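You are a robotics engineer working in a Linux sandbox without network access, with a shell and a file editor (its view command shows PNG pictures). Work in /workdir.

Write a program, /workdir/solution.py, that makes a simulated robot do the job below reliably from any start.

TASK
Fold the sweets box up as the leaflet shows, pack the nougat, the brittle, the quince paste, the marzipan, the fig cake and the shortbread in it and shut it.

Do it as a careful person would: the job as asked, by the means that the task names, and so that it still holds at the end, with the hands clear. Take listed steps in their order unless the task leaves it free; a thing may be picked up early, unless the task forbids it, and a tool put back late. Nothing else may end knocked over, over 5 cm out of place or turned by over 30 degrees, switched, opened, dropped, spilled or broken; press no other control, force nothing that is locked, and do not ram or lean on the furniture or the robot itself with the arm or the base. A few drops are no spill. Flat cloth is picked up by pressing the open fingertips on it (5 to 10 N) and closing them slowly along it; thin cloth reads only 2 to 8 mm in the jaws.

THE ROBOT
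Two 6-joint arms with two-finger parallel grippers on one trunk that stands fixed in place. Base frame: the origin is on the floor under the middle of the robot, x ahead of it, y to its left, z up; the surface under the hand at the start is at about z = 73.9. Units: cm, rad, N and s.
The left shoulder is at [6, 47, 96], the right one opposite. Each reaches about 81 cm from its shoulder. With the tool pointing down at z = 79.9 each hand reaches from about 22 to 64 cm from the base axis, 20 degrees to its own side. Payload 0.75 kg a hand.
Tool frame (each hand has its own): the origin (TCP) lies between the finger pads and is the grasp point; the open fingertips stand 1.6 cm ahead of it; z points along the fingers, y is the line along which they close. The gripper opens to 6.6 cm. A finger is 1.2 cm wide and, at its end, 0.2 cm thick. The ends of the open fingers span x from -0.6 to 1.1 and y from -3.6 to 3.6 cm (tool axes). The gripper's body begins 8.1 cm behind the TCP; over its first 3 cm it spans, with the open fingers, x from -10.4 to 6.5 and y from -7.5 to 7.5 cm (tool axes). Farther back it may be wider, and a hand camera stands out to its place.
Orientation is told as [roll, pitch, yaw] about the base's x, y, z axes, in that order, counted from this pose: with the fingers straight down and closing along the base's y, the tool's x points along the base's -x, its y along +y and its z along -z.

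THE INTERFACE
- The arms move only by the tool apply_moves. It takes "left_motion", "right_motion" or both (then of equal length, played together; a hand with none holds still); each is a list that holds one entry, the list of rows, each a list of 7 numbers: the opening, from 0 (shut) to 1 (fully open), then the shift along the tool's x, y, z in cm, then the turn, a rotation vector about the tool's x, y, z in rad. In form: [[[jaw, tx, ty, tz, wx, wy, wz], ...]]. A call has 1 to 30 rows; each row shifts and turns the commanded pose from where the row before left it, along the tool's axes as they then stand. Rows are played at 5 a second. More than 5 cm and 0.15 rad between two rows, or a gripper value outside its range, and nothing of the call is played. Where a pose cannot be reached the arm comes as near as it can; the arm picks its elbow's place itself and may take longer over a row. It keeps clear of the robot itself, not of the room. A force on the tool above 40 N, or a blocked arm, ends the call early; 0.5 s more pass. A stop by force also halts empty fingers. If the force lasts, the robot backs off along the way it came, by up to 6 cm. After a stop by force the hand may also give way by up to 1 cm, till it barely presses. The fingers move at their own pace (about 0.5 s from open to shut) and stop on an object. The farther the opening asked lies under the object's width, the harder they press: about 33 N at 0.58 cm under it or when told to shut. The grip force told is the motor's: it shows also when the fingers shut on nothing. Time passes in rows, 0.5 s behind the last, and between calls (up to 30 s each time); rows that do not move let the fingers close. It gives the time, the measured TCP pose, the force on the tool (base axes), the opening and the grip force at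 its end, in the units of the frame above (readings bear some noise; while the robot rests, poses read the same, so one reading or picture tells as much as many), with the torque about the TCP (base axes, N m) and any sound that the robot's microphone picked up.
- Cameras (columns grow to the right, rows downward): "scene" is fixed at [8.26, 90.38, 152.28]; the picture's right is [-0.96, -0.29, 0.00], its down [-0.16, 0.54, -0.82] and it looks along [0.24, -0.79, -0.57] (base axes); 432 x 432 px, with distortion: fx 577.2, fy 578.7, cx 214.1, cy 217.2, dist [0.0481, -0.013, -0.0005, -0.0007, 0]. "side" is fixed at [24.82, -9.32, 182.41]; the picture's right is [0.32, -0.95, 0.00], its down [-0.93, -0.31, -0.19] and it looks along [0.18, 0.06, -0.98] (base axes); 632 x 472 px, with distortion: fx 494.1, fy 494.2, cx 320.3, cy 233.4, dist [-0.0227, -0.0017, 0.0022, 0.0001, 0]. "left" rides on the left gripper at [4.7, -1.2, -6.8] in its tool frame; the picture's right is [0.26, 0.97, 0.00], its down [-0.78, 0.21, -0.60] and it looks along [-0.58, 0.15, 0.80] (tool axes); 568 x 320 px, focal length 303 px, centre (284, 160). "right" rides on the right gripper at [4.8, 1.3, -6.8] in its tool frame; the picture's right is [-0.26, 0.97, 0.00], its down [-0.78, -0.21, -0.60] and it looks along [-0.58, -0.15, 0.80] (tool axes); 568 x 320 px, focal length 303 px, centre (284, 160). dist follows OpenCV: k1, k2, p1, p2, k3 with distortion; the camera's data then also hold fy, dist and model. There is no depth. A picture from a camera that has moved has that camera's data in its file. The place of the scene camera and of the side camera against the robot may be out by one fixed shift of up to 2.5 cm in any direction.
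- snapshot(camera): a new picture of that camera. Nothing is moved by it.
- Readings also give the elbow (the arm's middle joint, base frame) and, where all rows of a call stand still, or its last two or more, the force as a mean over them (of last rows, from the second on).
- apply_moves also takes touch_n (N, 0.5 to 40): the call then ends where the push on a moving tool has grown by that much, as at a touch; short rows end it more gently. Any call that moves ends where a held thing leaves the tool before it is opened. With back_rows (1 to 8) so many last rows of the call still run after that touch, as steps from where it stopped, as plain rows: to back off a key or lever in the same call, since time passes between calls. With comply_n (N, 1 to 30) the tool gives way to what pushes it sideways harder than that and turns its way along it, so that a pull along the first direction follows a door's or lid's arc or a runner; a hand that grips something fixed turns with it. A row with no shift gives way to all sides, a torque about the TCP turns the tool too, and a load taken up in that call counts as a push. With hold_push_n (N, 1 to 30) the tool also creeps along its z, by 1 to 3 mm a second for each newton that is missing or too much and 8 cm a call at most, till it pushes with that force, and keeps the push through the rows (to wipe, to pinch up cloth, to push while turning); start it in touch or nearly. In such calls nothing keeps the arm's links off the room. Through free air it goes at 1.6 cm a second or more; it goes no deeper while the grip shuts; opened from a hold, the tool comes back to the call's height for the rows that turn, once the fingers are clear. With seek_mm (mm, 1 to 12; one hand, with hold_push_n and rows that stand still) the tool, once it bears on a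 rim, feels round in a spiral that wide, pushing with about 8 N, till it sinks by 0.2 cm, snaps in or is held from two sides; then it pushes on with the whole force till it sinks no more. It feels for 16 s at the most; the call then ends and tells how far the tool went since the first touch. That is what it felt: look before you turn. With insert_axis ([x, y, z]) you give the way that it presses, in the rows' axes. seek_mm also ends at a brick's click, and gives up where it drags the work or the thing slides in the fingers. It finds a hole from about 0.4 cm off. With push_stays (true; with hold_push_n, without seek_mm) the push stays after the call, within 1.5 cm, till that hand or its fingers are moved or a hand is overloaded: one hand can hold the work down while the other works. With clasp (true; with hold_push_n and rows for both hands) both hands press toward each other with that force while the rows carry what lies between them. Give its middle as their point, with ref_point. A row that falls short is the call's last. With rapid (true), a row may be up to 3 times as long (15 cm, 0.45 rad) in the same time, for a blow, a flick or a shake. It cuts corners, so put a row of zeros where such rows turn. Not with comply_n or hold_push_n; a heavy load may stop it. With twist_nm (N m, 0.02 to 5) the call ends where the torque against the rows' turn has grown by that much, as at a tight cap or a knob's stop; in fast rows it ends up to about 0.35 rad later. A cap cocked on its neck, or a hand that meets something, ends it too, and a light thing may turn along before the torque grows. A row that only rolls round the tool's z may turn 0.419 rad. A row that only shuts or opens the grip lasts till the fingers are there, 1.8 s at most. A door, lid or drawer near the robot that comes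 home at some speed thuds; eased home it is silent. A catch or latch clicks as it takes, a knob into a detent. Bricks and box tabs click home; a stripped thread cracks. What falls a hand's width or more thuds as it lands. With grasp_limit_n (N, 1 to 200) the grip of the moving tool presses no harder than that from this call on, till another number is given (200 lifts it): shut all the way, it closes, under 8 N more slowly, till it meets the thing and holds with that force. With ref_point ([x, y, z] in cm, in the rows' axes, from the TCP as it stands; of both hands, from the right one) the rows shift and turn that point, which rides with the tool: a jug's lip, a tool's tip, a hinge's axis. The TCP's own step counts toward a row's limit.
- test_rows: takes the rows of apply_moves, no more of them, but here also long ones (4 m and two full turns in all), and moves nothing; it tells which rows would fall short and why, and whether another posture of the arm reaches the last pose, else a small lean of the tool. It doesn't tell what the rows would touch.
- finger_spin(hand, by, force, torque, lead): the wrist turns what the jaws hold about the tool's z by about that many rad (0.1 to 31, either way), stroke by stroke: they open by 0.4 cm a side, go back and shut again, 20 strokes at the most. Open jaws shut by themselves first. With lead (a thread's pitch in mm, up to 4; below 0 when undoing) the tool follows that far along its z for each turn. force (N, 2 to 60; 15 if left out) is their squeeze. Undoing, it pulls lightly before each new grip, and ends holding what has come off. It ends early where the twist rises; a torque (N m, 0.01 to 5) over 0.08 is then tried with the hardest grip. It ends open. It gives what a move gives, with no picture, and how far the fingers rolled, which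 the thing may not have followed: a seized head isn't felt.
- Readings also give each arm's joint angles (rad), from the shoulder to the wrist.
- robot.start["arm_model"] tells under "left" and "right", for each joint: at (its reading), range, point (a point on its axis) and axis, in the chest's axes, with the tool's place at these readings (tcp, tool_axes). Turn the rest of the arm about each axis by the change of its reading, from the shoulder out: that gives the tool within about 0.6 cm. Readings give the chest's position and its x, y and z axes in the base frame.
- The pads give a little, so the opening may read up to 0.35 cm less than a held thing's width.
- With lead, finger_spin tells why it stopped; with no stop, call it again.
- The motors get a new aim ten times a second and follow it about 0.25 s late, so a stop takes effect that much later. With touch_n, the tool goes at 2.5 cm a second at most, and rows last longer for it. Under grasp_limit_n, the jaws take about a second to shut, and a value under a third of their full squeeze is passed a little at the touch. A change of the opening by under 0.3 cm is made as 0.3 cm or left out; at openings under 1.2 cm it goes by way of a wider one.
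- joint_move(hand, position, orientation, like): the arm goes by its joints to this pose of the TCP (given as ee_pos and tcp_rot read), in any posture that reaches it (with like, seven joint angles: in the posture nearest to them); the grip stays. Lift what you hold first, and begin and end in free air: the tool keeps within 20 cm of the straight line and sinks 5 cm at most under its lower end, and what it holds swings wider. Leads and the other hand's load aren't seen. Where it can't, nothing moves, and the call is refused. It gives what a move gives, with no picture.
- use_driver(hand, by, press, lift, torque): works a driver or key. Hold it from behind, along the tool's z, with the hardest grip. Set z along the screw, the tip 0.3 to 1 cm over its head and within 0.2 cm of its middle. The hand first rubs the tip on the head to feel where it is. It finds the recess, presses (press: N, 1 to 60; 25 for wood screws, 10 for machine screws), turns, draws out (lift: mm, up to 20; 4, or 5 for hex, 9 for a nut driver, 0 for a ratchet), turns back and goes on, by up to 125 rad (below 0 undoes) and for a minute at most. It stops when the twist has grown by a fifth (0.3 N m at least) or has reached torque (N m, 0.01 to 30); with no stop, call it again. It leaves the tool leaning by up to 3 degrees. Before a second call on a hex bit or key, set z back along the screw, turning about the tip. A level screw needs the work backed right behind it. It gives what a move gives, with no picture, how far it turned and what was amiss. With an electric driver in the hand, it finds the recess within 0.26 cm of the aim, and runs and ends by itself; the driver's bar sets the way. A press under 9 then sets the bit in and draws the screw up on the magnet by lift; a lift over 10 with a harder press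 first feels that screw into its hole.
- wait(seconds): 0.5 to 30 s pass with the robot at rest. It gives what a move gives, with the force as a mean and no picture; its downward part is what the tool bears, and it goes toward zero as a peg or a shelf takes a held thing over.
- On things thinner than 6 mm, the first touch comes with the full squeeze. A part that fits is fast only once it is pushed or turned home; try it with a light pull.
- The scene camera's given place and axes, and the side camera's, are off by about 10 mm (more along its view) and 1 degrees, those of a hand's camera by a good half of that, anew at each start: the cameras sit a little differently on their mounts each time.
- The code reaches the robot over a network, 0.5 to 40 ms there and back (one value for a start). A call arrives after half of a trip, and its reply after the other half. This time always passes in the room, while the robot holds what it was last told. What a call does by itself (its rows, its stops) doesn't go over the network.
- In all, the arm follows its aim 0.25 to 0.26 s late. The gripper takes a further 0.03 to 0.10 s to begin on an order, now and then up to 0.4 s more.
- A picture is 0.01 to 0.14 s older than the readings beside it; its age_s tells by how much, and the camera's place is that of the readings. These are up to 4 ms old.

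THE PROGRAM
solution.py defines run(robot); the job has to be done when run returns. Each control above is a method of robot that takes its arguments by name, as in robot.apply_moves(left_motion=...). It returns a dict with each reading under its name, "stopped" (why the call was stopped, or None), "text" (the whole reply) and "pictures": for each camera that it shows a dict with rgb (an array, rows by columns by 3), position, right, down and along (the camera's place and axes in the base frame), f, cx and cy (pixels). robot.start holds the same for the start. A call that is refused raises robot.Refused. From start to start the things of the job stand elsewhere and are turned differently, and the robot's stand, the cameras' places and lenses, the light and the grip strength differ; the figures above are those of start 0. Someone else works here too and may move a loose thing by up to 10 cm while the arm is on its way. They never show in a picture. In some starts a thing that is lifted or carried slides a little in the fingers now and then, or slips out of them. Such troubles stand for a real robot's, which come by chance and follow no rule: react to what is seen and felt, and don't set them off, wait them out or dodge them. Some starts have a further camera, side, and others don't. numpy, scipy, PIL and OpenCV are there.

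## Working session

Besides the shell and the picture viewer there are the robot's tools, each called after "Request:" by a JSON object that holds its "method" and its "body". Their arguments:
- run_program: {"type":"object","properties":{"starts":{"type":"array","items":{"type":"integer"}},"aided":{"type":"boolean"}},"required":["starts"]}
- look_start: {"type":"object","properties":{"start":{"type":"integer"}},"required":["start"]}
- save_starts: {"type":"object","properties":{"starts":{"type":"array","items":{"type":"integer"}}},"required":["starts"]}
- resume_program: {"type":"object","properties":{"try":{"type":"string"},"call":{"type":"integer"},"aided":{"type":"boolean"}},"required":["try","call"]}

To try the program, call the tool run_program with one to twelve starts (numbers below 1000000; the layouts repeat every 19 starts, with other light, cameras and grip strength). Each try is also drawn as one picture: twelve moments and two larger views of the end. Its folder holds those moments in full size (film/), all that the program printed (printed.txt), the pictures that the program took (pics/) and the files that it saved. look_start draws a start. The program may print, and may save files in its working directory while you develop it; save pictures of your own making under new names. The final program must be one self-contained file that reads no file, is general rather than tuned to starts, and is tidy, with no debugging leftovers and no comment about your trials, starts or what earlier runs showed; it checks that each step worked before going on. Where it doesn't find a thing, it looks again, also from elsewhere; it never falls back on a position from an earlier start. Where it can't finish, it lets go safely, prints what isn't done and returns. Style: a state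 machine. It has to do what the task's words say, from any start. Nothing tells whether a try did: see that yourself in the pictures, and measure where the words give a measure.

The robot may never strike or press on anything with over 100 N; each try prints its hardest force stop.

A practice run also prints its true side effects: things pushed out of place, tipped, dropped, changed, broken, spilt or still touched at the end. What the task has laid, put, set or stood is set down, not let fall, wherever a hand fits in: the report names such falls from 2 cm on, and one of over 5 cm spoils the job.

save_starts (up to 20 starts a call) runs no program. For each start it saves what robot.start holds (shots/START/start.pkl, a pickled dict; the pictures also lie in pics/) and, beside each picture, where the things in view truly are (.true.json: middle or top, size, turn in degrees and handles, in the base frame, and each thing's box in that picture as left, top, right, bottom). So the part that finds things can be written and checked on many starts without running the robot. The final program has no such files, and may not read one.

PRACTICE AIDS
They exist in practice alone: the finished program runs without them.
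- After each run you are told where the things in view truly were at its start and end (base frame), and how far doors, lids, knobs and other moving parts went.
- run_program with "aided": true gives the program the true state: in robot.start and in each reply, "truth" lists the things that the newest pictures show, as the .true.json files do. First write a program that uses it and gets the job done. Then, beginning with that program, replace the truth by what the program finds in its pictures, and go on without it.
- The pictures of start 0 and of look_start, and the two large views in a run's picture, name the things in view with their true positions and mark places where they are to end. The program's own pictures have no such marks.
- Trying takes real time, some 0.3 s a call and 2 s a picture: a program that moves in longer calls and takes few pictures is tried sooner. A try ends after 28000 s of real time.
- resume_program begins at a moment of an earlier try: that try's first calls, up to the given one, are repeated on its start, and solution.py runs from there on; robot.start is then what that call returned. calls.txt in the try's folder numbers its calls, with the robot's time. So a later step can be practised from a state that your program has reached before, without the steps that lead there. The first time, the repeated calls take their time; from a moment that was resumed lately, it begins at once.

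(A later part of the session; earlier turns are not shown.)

```bash
cd /workdir; cat dev/lid.py; cat runs/086_start17/dbg.txt | tail -45
```

```text
from job import *
def front(b,h,u=0,z=2.2,sg=None):
    """pose of a face grip on the front wall for box pose (c,B), tray tipped by a about the back hinge"""
    def at(c,B,a=0,**k):
        Q=B@rv([rad(a),0,0]); return dict(p=c+B@[0,-10.15,.15]+Q@[u,20.0,z],R=frame(-Q[:,2],Q[:,1]*sg),**k)
    if sg is None:
        m=[]
        for sg in (1,-1): m.append(abs(h.posture(**at(b.c,b.B))[0][5]))
        sg=(1,-1)[int(np.argmin(m))]
    return at
def grab(b,h,at):
    w=at(b.c,b.B); h.hover(w,4,12); h.path([dict(p=w['p']+4.5*UP)]); h.trim(); h.path([dict(w,n=3),dict(jaw=0,n=3)],grasp_limit_n=200)
def slide(b,h,at,goal,yaw,up=.2):
    c0,y0=b.c.copy(),yawof(b.B); G=A([*goal,TZ]); p0=at(c0,b.B)['p']; p1=at(G,Rz(rad(yaw)))['p']; n=int(norm(p1-p0)/1.5+abs(yaw-y0)/4)+2; way=[]
    for t in np.arange(n+1)/n:
        B=Rz(rad(y0+t*(yaw-y0))); way.append(at(p0+t*(p1-p0)-at(O,B)['p']+up*UP,B))
    h.path(way+[at(G,Rz(rad(yaw)),n=2)]); b.c,b.B=G,Rz(rad(yaw))
def tip(b,goal,yaw,top=88,hold=3):
    h=b.R; at=front(b,h,z=1.4); grab(b,h,at); c,B=b.c.copy(),b.B.copy(); U=B[:,0]
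    h.path([at(c,B,a,f=-5*min(1,a/50)*UP,m=U*.3*min(1,a/20)) for a in np.linspace(5,top,14)]+[dict(n=5*hold)]); b.snap('scene'); print('tipped',h.opening(),h.force().round(),b.state())
    h.path([at(c,B,a,f=O) for a in np.linspace(top-6,0,13)]); b.c,b.B=c,B; slide(b,h,at,goal,yaw); release(b,h,4,12); b.snap('right'); b.snap('scene'); print('tip',b.state())
class Lid:
    def __init__(s,b,be,la=0):
        s.U,V=b.B[:,0],b.B[:,1]; d=lambda a:-V*cs(a)[0]+UP*cs(a)[1]; s.H=b.W(0,-10.15,.15)+4.9*d(be); s.e=d(be+la); s.n=d(be+la+90)
    def at(s,sd,a,r,t,tau=0,sg=1,**k):
        """sd=+-1 wing, 0 flap; r from its crease, t along it"""
        o,x,H=(sd*s.U,s.e,s.H+sd*9.7*s.U) if sd else (s.e,s.U,s.H+19.3*s.e)
        w=o*cs(a)[0]+s.n*cs(a)[1]; N=s.n*cs(a)[0]-o*cs(a)[1]
        return dict(p=H+t*x+r*w,R=frame(-w*cs(tau)[0]-x*cs(tau)[1],sg*N),**k)
    def axis(s,sd): return np.cross(sd*s.U if sd else s.e,s.n)
PART={-1:'right lid wing',1:'left lid wing',0:'lid flap'}
def lidnow(b): return b.truth.get('back wall',{}).get('now',0),b.truth.get('lid',{}).get('now',0)
def best(h,way):
    m=[h.margin(way(sg)) for sg in (1,-1)]; dbg('margins',m); return (1,-1)[int(np.argmax(m))]
def reach(h,w,jaw,d=7):
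    back=lambda x,**k:dict(p=w['p']-x*w['R'][:,2],R=w['R'],**k)
    h.path([dict(jaw=jaw)]); h.jump(**back(d+1.5)); h.path([back(d-1.5)]); h.trim(); h.path([back(0,n=3),dict(jaw=0,n=4)],grasp_limit_n=200)
def leave(h,jaw=3,d=6):
    for i in range(3):
        if not h.path([dict(jaw=jaw,n=3),dict(p=h.p-d*h.R[:,2],f=O)])['stopped']: break
def lift_part(b,sd,tau,top,t,r=1.2,be=None):
    h=b.R; L=Lid(b,*(be or lidnow(b))); out=[]; see=lambda g:out.append((g,h.opening(),b.ang(PART[sd])))
    way=lambda sg:[L.at(sd,a,r,t,tau,sg,m=L.axis(sd)*.4*min(1,a/60)) for a in np.linspace(0,top,12)]
    sg=best(h,way); reach(h,way(sg)[0],5); see('grip'); h.path(way(sg)[1:]+[dict(n=5)]); see('top')
    h.path([L.at(sd,a,r,t,tau,sg,f=O) for a in np.linspace(top-8,top*.55,6)]); leave(h); see('rest'); h.rise(24); print('lift',sd,*out,b.state())
def press_part(b,sd,a0,t,top=138,hold=6,r=3.0,be=None,end=25):
    h=b.R; be,la=be or lidnow(b); F=Lid(b,0); out=[]; see=lambda g:out.append((g,h.opening(),round(h.force()[2]),b.ang(PART[sd])))
    down=lambda sg:[Lid(b,be*(1-x),la*(1-x)).at(sd,a0+x*(90-a0),r,t,0,sg,f=-2*x*UP) for x in np.linspace(0,1,6)]
    over=lambda sg:[F.at(sd,a,r,t,0,sg,f=-(2+8*(a-90)/50)*UP,m=F.axis(sd)*.15) for a in np.linspace(97,top,6)]
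    sg=best(h,lambda sg:down(sg)+over(sg)); reach(h,down(sg)[0],3.5,5); see('grip'); h.path(down(sg)[1:]+over(sg)); see('over'); R=h.R
    h.path([dict(F.at(sd,a,r,t),R=R,f=-P*UP) for a,P in ((146,12),(154,15),(162,18),(168,20),(168,20))]); see('press')
    b.last=b.r.wait(seconds=hold); see('held')
    h.path([dict(F.at(sd,148,r,t),R=R,f=-6*UP,n=2)]+[F.at(sd,a,r,t,0,sg,f=O) for a in np.linspace(top-7,93,6)]+[Lid(b,x).at(sd,93,r,t,0,sg) for x in np.linspace(0,end,4)]); leave(h,2.5,5); see('rest'); h.rise(20); print('press',sd,*out,b.state())
def centre(G,yaw,u=0): return A(G)-(Rz(rad(yaw))@[u,9.85,0])[:2]
def sweep_at(b,psi,be=None,s=15,la0=10,**k):
    be=min(psi-la0,90) if be is None else be; L=Lid(b,be,psi-be); lam=np.interp(psi,[30,90,180],[78,72,20]); R=lean(b.B[:,1],lam,UP+b.B[:,1]*.01)
    return dict(p=L.H+s*L.e-.15*L.n,R=R if R[0,0]<0 else R@Rz(np.pi),**k)
def lstate(b,r=None):
    b.snap('scene'); b.snap('left'); t=b.truth
    print(*[f"{h.h[0]} {loc(b,h.pose()[0])} {h.force().round()}" for h in (b.L,b.R)],b.c[:2],*[''.join(w[0] for w in n.split())+f"={t[n]['now']:.0f}"+'?'*(b.when[n]<b.last['time_s']-.3) for n in ('back wall','lid','right lid wing','left lid wing','lid flap','wall top') if n in t],[s[:80] for s in sounds(r) if s] if r else '')
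def raise_lid(b,top=110):
    h=b.R; be,la=lidnow(b); p0=be+la; w=sweep_at(b,p0-9,la0=la); V=b.B[:,1]; h.rise(22,jaw=0)
    h.jump(w['p']-9*V+14*UP,w['R']); h.path([dict(p=w['p']-9*V+1*UP),w])
    lstate(b,h.path([sweep_at(b,a,la0=la) for a in np.linspace(p0,top,14)]))
def press_part(b,sd,a0,t,top=140,hold=6,r=2.6,end=0):
    h=b.R; F=Lid(b,0); out=[]; see=lambda g:out.append((g,h.opening(),round(h.force()[2]),round(h.pose()[0][2]-TZ,2),b.ang(PART[sd])))
    over=lambda sg:[F.at(sd,a,r,t,0,sg,f=-max(0,2+4*(a-100)/40)*UP,m=F.axis(sd)*.25*(a-a0)/(top-a0)) for a in np.linspace(a0,top,11)]
    sg=best(h,over); h.rise(11); reach(h,over(sg)[0],3.5,5); see('grip')
    if h.opening()<.1: raise Unreach('missed')
    h.path(over(sg)); see('over'); R=h.R
    h.path([dict(F.at(sd,a,r,t),R=R,f=-P*UP) for a,P in ((146,8),(154,10),(160,12),(163,12),(163,12))],grasp_limit_n=9); see("press"); P=12
    for i in range(2):
        if h.pose()[0][2]-TZ<.85 or h.force()[2]>24: break
        P+=6; h.path([dict(f=-P*UP,n=2)]); see('more')
    b.last=b.r.wait(seconds=hold); see('held')
    h.path([dict(F.at(sd,150,r,t),R=R,f=-6*UP,n=2)]+[F.at(sd,a,r,t,0,sg,f=O) for a in np.linspace(top-7,93,6)],grasp_limit_n=200); leave(h,2.5,5); b.snap('right'); h.rise(12); see('rest'); print('press',sd,*out)
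def lid_up(b,a0,top=88):
    h=b.R; way=lambda sg:[Lid(b,x).at(0,a0-(a0-62)*x/top,2.4,0,0,sg) for x in np.linspace(0,top,13)]
    sg=best(h,way); h.rise(11); reach(h,way(sg)[0],3.5,5); o=h.opening(); h.path(way(sg)+[dict(n=10)]); lstate(b)
    h.path([Lid(b,x).at(0,a0,2.4,0,0,sg) for x in (60,45,32)]); leave(h,3,5); h.rise(26); lstate(b)
def click(b,u=-1):
    h=b.L; V=b.B[:,1]; K=Blade(h,-V,56,0); t=b.W(u,8.7,5.25)
    h.path([dict(p=h.p+[0,4,4],jaw=0)]); h.path([K.at(t+2*UP)]); h.trim(); h.path([K.at(t,n=3),K.at(t,-4*UP,n=2)])
    for P in (19,26,30):
        r=h.path([K.at(t,-P*UP,n=3)]); lstate(b,r)
        if h.force()[2]>30: break
    h.path([K.at(t,n=3),K.at(t+2*UP+V),K.at(t+2*UP+4*V)])
def shut(b):
    L,R=b.L,b.R; V=b.B[:,1]; K=Blade(L,-V,45,0); L.path([K.at(b.W(0,12,3.8))]); L.trim(); L.path([K.at(b.W(0,10.3,3.8),n=3)]); p=110
    for psi in (125,140,155,165,172,180):
        lstate(b,R.path([sweep_at(b,a) for a in np.linspace(p,psi,4)[1:]])); p=psi
    for P in (6,14): lstate(b,R.path([dict(f=-P*UP,n=3)]))
    lstate(b,R.path([dict(f=O,n=2),dict(p=R.p+8*UP,n=6)])); L.path([dict(p=L.p+5*V+5*UP)]); b.last=b.r.wait(seconds=5); lstate(b,b.last)
def lidnow(b):
    t=b.truth['lid']; p=b.B.T@(A(t['pivot'])-b.c); return deg(np.arctan2(p[2]-.15,-10.15-p[1])),t['now']
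def lstate(b,r=None,cams=('scene','side')):
    for c in cams: b.snap(c)
    t=b.truth
    print(*[f"{h.h[0]} {loc(b,h.pose()[0])} {h.force().round()}" for h in (b.L,b.R)],b.c[:2],round(yawof(b.B)),'be=%.0f'%lidnow(b)[0],*[''.join(w[0] for w in n.split())+f"={t[n]['now']:.0f}"+'?'*(b.when[n]<b.last['time_s']-.3) for n in ('lid','right lid wing','left lid wing','lid flap','wall top','right back ear','left back ear') if n in t],[s[:80] for s in sounds(r) if s] if r else '')
def vblock(b,u=0):
    c,B=b.c.copy(),b.B.copy(); V=B[:,1]
    def at(v,z,lam,o=0,f=0,**k):
        K=Blade(b.R,V,lam,o); R=K.R if K.R[:,1]@K.n*sg>0 else K.R@Rz(np.pi)
        return dict(K.at(c+B@[u,v,z],f*V),R=R,jaw=o,ramp=1,**k)
    K=Blade(b.R,V,66,0); sg=np.sign(K.R[:,1]@K.n); return at
def lidnow(b):
    n=max((n for n in ('lid','lid flap') if n in b.truth),key=lambda n:b.when[n]); t=b.truth[n]; p=b.B.T@(A(t['pivot'])-b.c); v,z=-10.15-p[1],p[2]-.15
    if n=='lid': return deg(np.arctan2(z,v)),t['now']
    la=np.arccos(np.clip((v*v+z*z-4.9**2-19.3**2)/(2*4.9*19.3),-1,1)); return deg(np.arctan2(z,v)-np.arctan2(19.3*np.sin(la),4.9+19.3*np.cos(la))),deg(la)
def lstate(b,r=None,cams=('scene','side')):
    for c in cams: b.snap(c)
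    t=b.truth
    print(*[f"{h.h[0]} {loc(b,h.pose()[0])} {h.force().round()}" for h in (b.L,b.R)],b.c[:2],round(yawof(b.B)),'be=%.0f la=%.0f'%lidnow(b),*[''.join(w[0] for w in n.split())+f"={t[n]['now']:.0f}"+'?'*(b.when[n]<b.last['time_s']-.3) for n in ('right lid wing','left lid wing','lid flap','wall top','right back ear','left back ear') if n in t],[s[:80] for s in sounds(r) if s] if r else '')
def azim(h,p): return unit((A(p)-h.arm.pt[1])*[1,1,0])
def click(b,u=-1):
    h=b.L; V=b.B[:,1]; t=b.W(u,8.7,5.25); K=Blade(h,azim(h,t),56,0)
    h.path([dict(p=h.p+[0,4,4],jaw=0)]); h.jump(**K.at(t+4*UP+2*V)); h.path([K.at(t+2*UP)]); h.trim(); h.path([K.at(t,n=3),K.at(t,-4*UP,n=2)])
    for P in (19,26,30):
        r=h.path([K.at(t,-P*UP,n=3)]); lstate(b,r)
        if h.force()[2]>31: break
    h.path([K.at(t,n=3),K.at(t+2*UP+V)])
def tip(b,goal,yaw,top=80,hold=3):
    h=b.R; c,B=b.c.copy(),b.B.copy()
    def at(c,B,a=0,**k):
        Q=B@rv([rad(a),0,0]); T=B@rv([rad(a*.8),0,0]); return dict(p=c+B@[0,-10.15,.15]+Q@[-10.05,15,2.4],R=frame(-T[:,2],T[:,0]*sg),**k)
    m=[]
    for sg in (1,-1): m.append(h.margin([at(c,B,a) for a in (0,top/2,top)]))
    sg=(1,-1)[int(np.argmax(m))]; dbg(m); grab(b,h,at)
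    h.path([at(c,B,a,f=-4*min(1,a/50)*UP) for a in np.linspace(5,top,12)]+[dict(n=5*hold)]); b.snap('scene'); print('tipped',h.opening(),h.force().round(),b.state())
    h.path([at(c,B,a,f=O) for a in np.linspace(top-6,0,11)]); b.c,b.B=c,B; slide(b,h,at,goal,yaw); release(b,h,4,12); b.snap('right'); b.snap('scene'); print('tip',b.state())
def shut(b):
    L,R=b.L,b.R; c0=b.c.copy(); V=b.B[:,1]
    t=b.W(0,9.0,5.1); K=Blade(L,azim(L,t),38,0); L.path([K.at(t+2.5*UP,jaw=0)]); L.trim(); L.path([K.at(t,n=3),K.at(t,-4*UP,n=2),K.at(t,-11*UP,n=2)]); lstate(b)
    at=vblock(b); be,la=lidnow(b); e=Lid(b,be,la); t=loc(b,e.H+16.5*e.e-1.5*e.n); R.rise(22,jaw=0)
    R.jump(**at(t[1]-10,t[2]+9,66)); R.path([at(t[1]-10,t[2],66),at(t[1],t[2],66)]); R.trim()
    def step(way):
        lstate(b,R.path(way))
        if norm(b.c-c0)>3: raise Unreach('box moved')
        if R.force()[2]>18: raise Unreach('jam')
    step([at(-24,13,66),at(-18,13,66),at(-15.5,9,66,n=3),at(-14.5,4.3,66,n=4),at(-10.4,4.2,66,f=2,n=6)]); step([at(-10.4,4.2,66,6.6,f=2,n=5),at(-10.4,4.2,30,6.6,f=2,n=8)])
    for lam in (21,16,13): step([at(-10.5,4.2,lam,6.6,f=1,n=4)])
    L.path([dict(f=O,n=2),dict(p=L.p+2*UP+2*V,n=2)]); lstate(b); step([at(-10.4,4.2,8,6.6,f=2,n=4)])
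    t=b.W(0,7.5,5.3); K=Blade(L,azim(L,t),38,0); L.path([K.at(t+3*UP)]); L.trim(); lstate(b,L.path([K.at(t,n=3),K.at(t,-4*UP,n=2)]))
    for P in (10,18): lstate(b,L.path([K.at(t,-P*UP,n=3)]))
    R.path([dict(p=R.p-2*V+3*UP,f=O,n=3),dict(p=R.p-2*V+12*UP)]); lstate(b); L.path([K.at(t,n=2),K.at(t+2*UP,n=4),K.at(t+8*UP+6*V)]); b.last=b.r.wait(seconds=5); lstate(b,b.last)
def press_part(b,sd,a0,t,top=139,hold=6,r=2.8,be=None):
    h=b.R; F=Lid(b,0); out=[]; see=lambda g:out.append((g,h.opening(),round(h.force()[2]),round(h.pose()[0][2]-TZ,2),b.ang(PART[sd]))); a1=79
    down=lambda sg:[Lid(b,be[0]*(1-x),be[1]*(1-x)).at(sd,a0+min(1,1.3*x)*(a1-a0),r,t,0,sg) for x in np.linspace(0,1,9)] if be else []
    over=lambda sg:[F.at(sd,a,r,t,0,sg,f=-max(0,2+4*(a-100)/40)*UP,m=F.axis(sd)*.25*(a-a1)/(top-a1)) for a in np.linspace(a1,top,11)]
    sg=best(h,lambda sg:down(sg)+over(sg)); way=down(sg)+over(sg); h.rise(11); reach(h,way[0],5 if be else 3.5,5); see('grip')
    if h.opening()<.1: raise Unreach('missed')
    h.path(way); see('over'); R=h.R
    h.path([dict(F.at(sd,a,r,t),R=R,f=-P*UP) for a,P in ((146,8),(154,10),(160,12),(163,12),(163,12))],grasp_limit_n=9); see("press"); P=12
    for i in range(2):
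        if h.pose()[0][2]-TZ<.85 or h.force()[2]>24: break
        P+=6; h.path([dict(f=-P*UP,n=2)]); see('more')
    b.last=b.r.wait(seconds=hold); see('held')
    h.path([dict(F.at(sd,150,r,t),R=R,f=-6*UP,n=2)]+[F.at(sd,a,r,t,0,sg,f=O) for a in np.linspace(top-7,93,6)],grasp_limit_n=200); leave(h,2.5,5); b.snap('right'); h.rise(12); see('rest'); print('press',sd,*out,b.state())
def lid_up(b,a0,top=88):
    h=b.R; way=lambda sg:[Lid(b,x*.8,x*.2).at(0,a0-(a0-62)*x/top,2.4,0,0,sg) for x in np.linspace(0,top,13)]
    sg=best(h,way); h.rise(11); reach(h,way(sg)[0],3.5,5); o=h.opening(); h.path(way(sg)+[dict(n=10)]); lstate(b)
    h.path([Lid(b,x*.6,x*.4).at(0,a0,2.4,0,0,sg) for x in (60,45,32)]); leave(h,3,5); h.rise(26); lstate(b)
def tip(b,goal,yaw,top=84,hold=3):
    h=b.R; at=front(b,h,z=1.4); grab(b,h,at); c,B=b.c.copy(),b.B.copy(); U=B[:,0]
    def w(a):
        x=at(c,B,a*.9,m=U*.17*min(1,a/20),f=O); return dict(x,p=x['p']+.6*UP,R=at(c,B,a)['R'])
    h.path([w(a) for a in np.linspace(5,top,13)]+[dict(n=5*hold)]); b.snap('scene'); print('tipped',h.opening(),h.force().round(),b.state())
    h.path([dict(w(a),m=O) for a in np.linspace(top-7,0,12)]); b.c,b.B=c,B; slide(b,h,at,goal,yaw); release(b,h,4,12); b.snap('right'); b.snap('scene'); print('tip',b.state())
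_lidnow=lidnow
def lidnow(b): return _lidnow(b) if 'lid' in b.truth or 'lid flap' in b.truth else (21,9)
def shut(b):
    L,R=b.L,b.R; c0=b.c.copy(); V=b.B[:,1]
    t=b.W(0,10.5,3.6); K=Blade(L,azim(L,t),38,0); L.path([dict(f=O),K.at(t+4*UP+2*V,jaw=0),K.at(t+1.5*V)]); L.trim(); L.path([K.at(t,n=3)]); lstate(b)
    at=vblock(b); be,la=lidnow(b); e=Lid(b,be,la); t=loc(b,e.H+16.5*e.e-1.5*e.n); R.rise(22,jaw=0)
    R.jump(**at(t[1]-10,t[2]+9,66)); R.path([at(t[1]-10,t[2],66),at(t[1],t[2],66)]); R.trim()
    def step(way):
        lstate(b,R.path(way))
        if norm(b.c-c0)>3: raise Unreach('box moved')
        if R.force()[2]>18: raise Unreach('jam')
    step([at(-24,13,66),at(-18,13,66),at(-15.5,9,66,n=3),at(-14.5,4.3,66,n=4),at(-10.4,4.2,66,f=2,n=6)]); step([at(-10.4,4.2,66,6.6,f=2,n=5),at(-10.4,4.2,26,6.6,f=2,n=8)])
    step([at(-10.7,4.2,24,6.6,f=0,n=3)])
    t=b.W(0,9.0,5.1); L.path([K.at(t+3*V-UP),K.at(t+2*V+1.5*UP),K.at(t+1.5*UP),K.at(t,n=3),K.at(t,-4*UP,n=2)]); lstate(b)
    for lam in (19,15): step([at(-10.6,4.2,lam,6.6,f=0,n=4)])
    L.path([dict(f=O,n=2),dict(p=L.p+2*UP+2*V,n=2)]); lstate(b); step([at(-10.4,4.2,8,6.6,f=0,n=4)])
    t=b.W(0,7.5,5.3); K=Blade(L,azim(L,t),38,0); L.path([K.at(t+3*UP)]); L.trim(); lstate(b,L.path([K.at(t,n=3),K.at(t,-4*UP,n=2)]))
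    for P in (10,18): lstate(b,L.path([K.at(t,-P*UP,n=3)]))
    R.path([dict(p=R.p-2*V+3*UP,f=O,n=3),dict(p=R.p-2*V+12*UP)]); lstate(b); L.path([K.at(t,n=2),K.at(t+2*UP,n=4),K.at(t+8*UP+6*V)]); b.last=b.r.wait(seconds=5); lstate(b,b.last)
def shut(b):
    L,R=b.L,b.R; c0=b.c.copy(); V=b.B[:,1]
    t=b.W(0,10.5,1.0); K=Blade(L,azim(L,t),50,0); L.path([dict(f=O),K.at(t+6*UP+3*V,jaw=0),K.at(t+1.5*V+UP)]); L.trim(); L.path([K.at(t,n=3)]); lstate(b)
    at=vblock(b); be,la=lidnow(b); e=Lid(b,be,la); t=loc(b,e.H+16.5*e.e-1.5*e.n); R.rise(22,jaw=0)
    R.jump(**at(t[1]-10,t[2]+9,64)); R.path([at(t[1]-10,t[2],64),at(t[1],t[2],64)]); R.trim()
    def step(r):
        lstate(b,r)
        if norm(b.c-c0)>3: raise Unreach('box moved')
        if R.force()[2]>18: raise Unreach('jam')
    step(R.path([at(-24,13,64),at(-19.5,13,64),at(-18,7,62,n=3),at(-15.5,2,60,n=4),at(-14,1.6,60,n=2)]))
    step(R.path([at(-10.4-4.1*cs(a)[0],.1+4.1*cs(a)[1],60,f=2) for a in np.linspace(30,90,7)]+[{}])); step(R.path([at(-10.4,4.2,60,6.6,f=2,n=5),at(-10.4,4.2,26,6.6,f=2,n=8)]))
    step(R.path([at(-10.6,4.2,21,6.6,f=0,n=3)])); la=lidnow(b)[1]
    def tuck(la,d=0,r=2.0): return K.at(b.W(0,-10.15+19.3*cs(la)[1]+d,max(5.7,5.05+19.3*cs(la)[0]-r)))
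    w=tuck(la,3.5); L.path([K.at(b.W(0,13,2)),w]); L.trim(); step(L.path([dict(tuck(la,-.1),n=5)]))
    for l,lam in ((la+(82-la)/2,21-(82-la)/2),(82,21-(82-la))): step(b.both([dict(tuck(l,0),n=4)],[at(-10.6,4.2,lam,6.6,n=4)]))
    step(L.path([K.at(b.W(0,12,8),n=3)])); step(R.path([at(-10.4,4.2,8,6.6,f=0,n=4)]))
    t=b.W(0,7.5,5.3); K=Blade(L,azim(L,t),38,0); L.path([K.at(t+3*UP)]); L.trim(); lstate(b,L.path([K.at(t,n=3),K.at(t,-4*UP,n=2)]))
    for P in (10,18): lstate(b,L.path([K.at(t,-P*UP,n=3)]))
    R.path([dict(p=R.p-2*V+3*UP,f=O,n=3),dict(p=R.p-2*V+12*UP)]); lstate(b); L.path([K.at(t,n=2),K.at(t+2*UP,n=4),K.at(t+8*UP+6*V)]); b.last=b.r.wait(seconds=5); lstate(b,b.last)
819.6 l  [29.3 -4.6 83.5] e [0.1 0.3 0.6] [-0.1 -0.   0.3] F [ 2. -4. -4.] 0 j 0.0 19.2
822.1 r  [ 40.1 -17.3 102. ] e [-0.  -0.4 -0.3] [ 0.1  0.8 -0.7] F [ 3.  1. -2.] -4 j 0.0 19.4
     snap 0 scene  [33.4, -15.2, 74.0] -162.0 0 wt=89 fw=89 iw=90 rs=89 ls=89 rbe=82 lbe=78 bw=6
     snap 1 side  [33.4, -15.2, 74.0] -162.0 0 wt=89 fw=89 iw=90 rs=89 ls=89 rbe=82 lbe=78 bw=6
823.8 l  [30.  -3.5 77. ] e [0.3 0.4 1. ] [-0.2 -0.1  0.1] F [-1.  2.  2.] -2 j 0.0 19.6
824.5 l trim [30.  -3.8 76.1] e [0.2 0.1 0.1] [-0.2 -0.1  0.2] F [-1.  3.  2.] -2 j 0.0 19.7
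825.2 l trim [29.8 -3.9 76. ] e [0. 0. 0.] [-0.   0.   0.3] F [-2.  3.  1.] -2 j 0.0 19.8
826.4 l  [30.2 -5.3 75. ] e [ 0.   0.  -0.1] [0.1 0.1 0.1] F [-1.  4.  2.] -1 j 0.0 19.7
     snap 2 scene  [33.4, -15.2, 74.0] -162.0 0 wt=89 fw=89 iw=90 rs=89 ls=89 rbe=82 lbe=78 bw=6
     snap 3 side  [33.4, -15.2, 74.0] -162.0 0 wt=89 fw=89 iw=90 rs=89 ls=89 rbe=82 lbe=78 bw=6
827.2 r  [ 40.  -17.3 102.2] e [-0.1 -0.4 -0.1] [ 0.3  0.6 -0.3] F [ 2.  1. -2.] 3 j 0.0 19.6
828.9 r jump [ 45.6 -53.6  89.1] e [-0.3 -0.1 -0.8] [ 0.1  1.2 -0.2] F [-5.  3.  1.] 2 j 0.0 19.1
831.0 r  [ 42.4 -44.   79.8] e [-0.4  0.1 -1. ] [0.2 1.2 0.2] F [ 5. -2. -3.] 2 j 0.0 19.8
831.8 r trim [ 42.5 -44.   80.7] e [-0.2  0.  -0.2] [ 0.   1.  -0.1] F [ 3. -2. -3.] 2 j 0.0 19.7
832.5 r trim [ 42.7 -44.   80.9] e [-0. -0.  0.] [ 0.  -0.3  0. ] F [ 1.  0. -2.] 2 j 0.0 19.5
835.9 r  [ 38.3 -28.9  75.9] e [ 0.6 -0.5  0.2] [ 0.1 -0.8 -0.8] F [ 2. -3.  2.] 3 j 0.0 19.7
     snap 4 scene  [33.3, -14.8, 74.3] -161.0 1 wt=89 fw=89 iw=90 rs=89? ls=89? rbe=82 lbe=78 bw=18 l=51 llw=93
     snap 5 side  [33.3, -14.8, 74.3] -161.0 1 wt=89 fw=89 iw=90 rs=89? ls=89? rbe=82 lbe=78 bw=18 l=51 llw=93
838.1 r  [ 39.  -27.7  78.8] e [ 2.4 -2.6  0.5] [ 0.1 -1.8 -5.1] F [  9. -18.  -1.] 8 j 0.0 19.9
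     snap 6 scene  [33.6, -14.2, 75.2] -159.0 7 wt=80 fw=90 iw=99 rs=89? ls=89? rbe=82 lbe=80 bw=24 l=40 llw=93
     snap 7 side  [33.6, -14.2, 75.2] -159.0 7 wt=80 fw=90 iw=99 rs=89? ls=89? rbe=82 lbe=80 bw=24 l=40 llw=93
841.3 r  [ 38.6 -25.3  80.5] e [ 2.9 -3.2  0.9] [ 1.2 -1.7 -5.2] F [  4. -23.   6.] 10 j 6.26 0.1
     snap 8 scene  [34.4, -13.7, 75.5] -154.0 8 wt=76 fw=90 iw=103 rs=89? ls=88 rbe=118 lbe=118 bw=92 l=45 llw=93?
     snap 9 side  [34.4, -13.7, 75.5] -154.0 8 wt=76 fw=90 iw=103 rs=88 ls=88 rbe=118 lbe=118 bw=92 l=45 llw=93?
842.6 r  [ 38.7 -25.7  80.1] e [ 3.1 -3.5  0.7] [-0.1 -2.1 -5.2] F [  6. -19.   4.] 9 j 6.27 0.0
     snap 10 scene  [34.5, -13.8, 75.1] -154.0 6 wt=76 fw=90 iw=103 rs=88 ls=88 rbe=118? lbe=119 bw=92 l=45 llw=93?
     snap 11 side  [34.5, -13.8, 75.1] -154.0 6 wt=76 fw=90 iw=103 rs=88 ls=88 rbe=118? lbe=119 bw=92 l=45 llw=93?
844.9 l  [31.1 -7.6 89.8] e [-0.4 -0.  -0.9] [ 1.4  0.6 -0.2] F [-1.  1. -6.] 11 j 0.0 19.8
845.6 l trim [31.6 -7.6 90.5] e [ 0.1 -0.  -0.2] [ 0.2 -0.6  0.1] F [ 2. -5. -3.] 12 j 0.0 19.3
846.4 l trim [31.6 -7.5 90.7] e [0.2 0.1 0. ] [-0.1  0.1  0.2] F [ 4. -4. -4.] 9 j 0.0 19.2
848.1 l  [ 33.1 -11.   91.4] e [ 0.  -0.1  0.7] [-0.9  0.1  0.2] F [-2.  5.  0.] 2 j 0.0 20.1
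     snap 12 scene  [31.4, -7.7, 74.1] -156.0 0 wt=76 fw=90? iw=103? rs=88? ls=88 rbe=88 lbe=88 bw=66 l=33 llw=93 lf=92 rlw=93
     snap 13 side  [31.3, -7.6, 74.0] -156.0 0 wt=76 fw=90? iw=103? rs=88? ls=88 rbe=87 lbe=87 bw=66 l=33 llw=93 lf=92 rlw=93
     snap 14 scene  [31.3, -7.5, 74.1] -156.0 0 wt=76 fw=90? iw=103? rs=88? ls=88 rbe=87 lbe=87 bw=65 l=33 llw=93 lf=91 rlw=93
     snap 15 right  [31.3, -7.4, 74.1] -156.0 0 wt=76 fw=90? iw=103? rs=88? ls=88 rbe=87 lbe=87 bw=64 l=33 llw=93 lf=91 rlw=93
```

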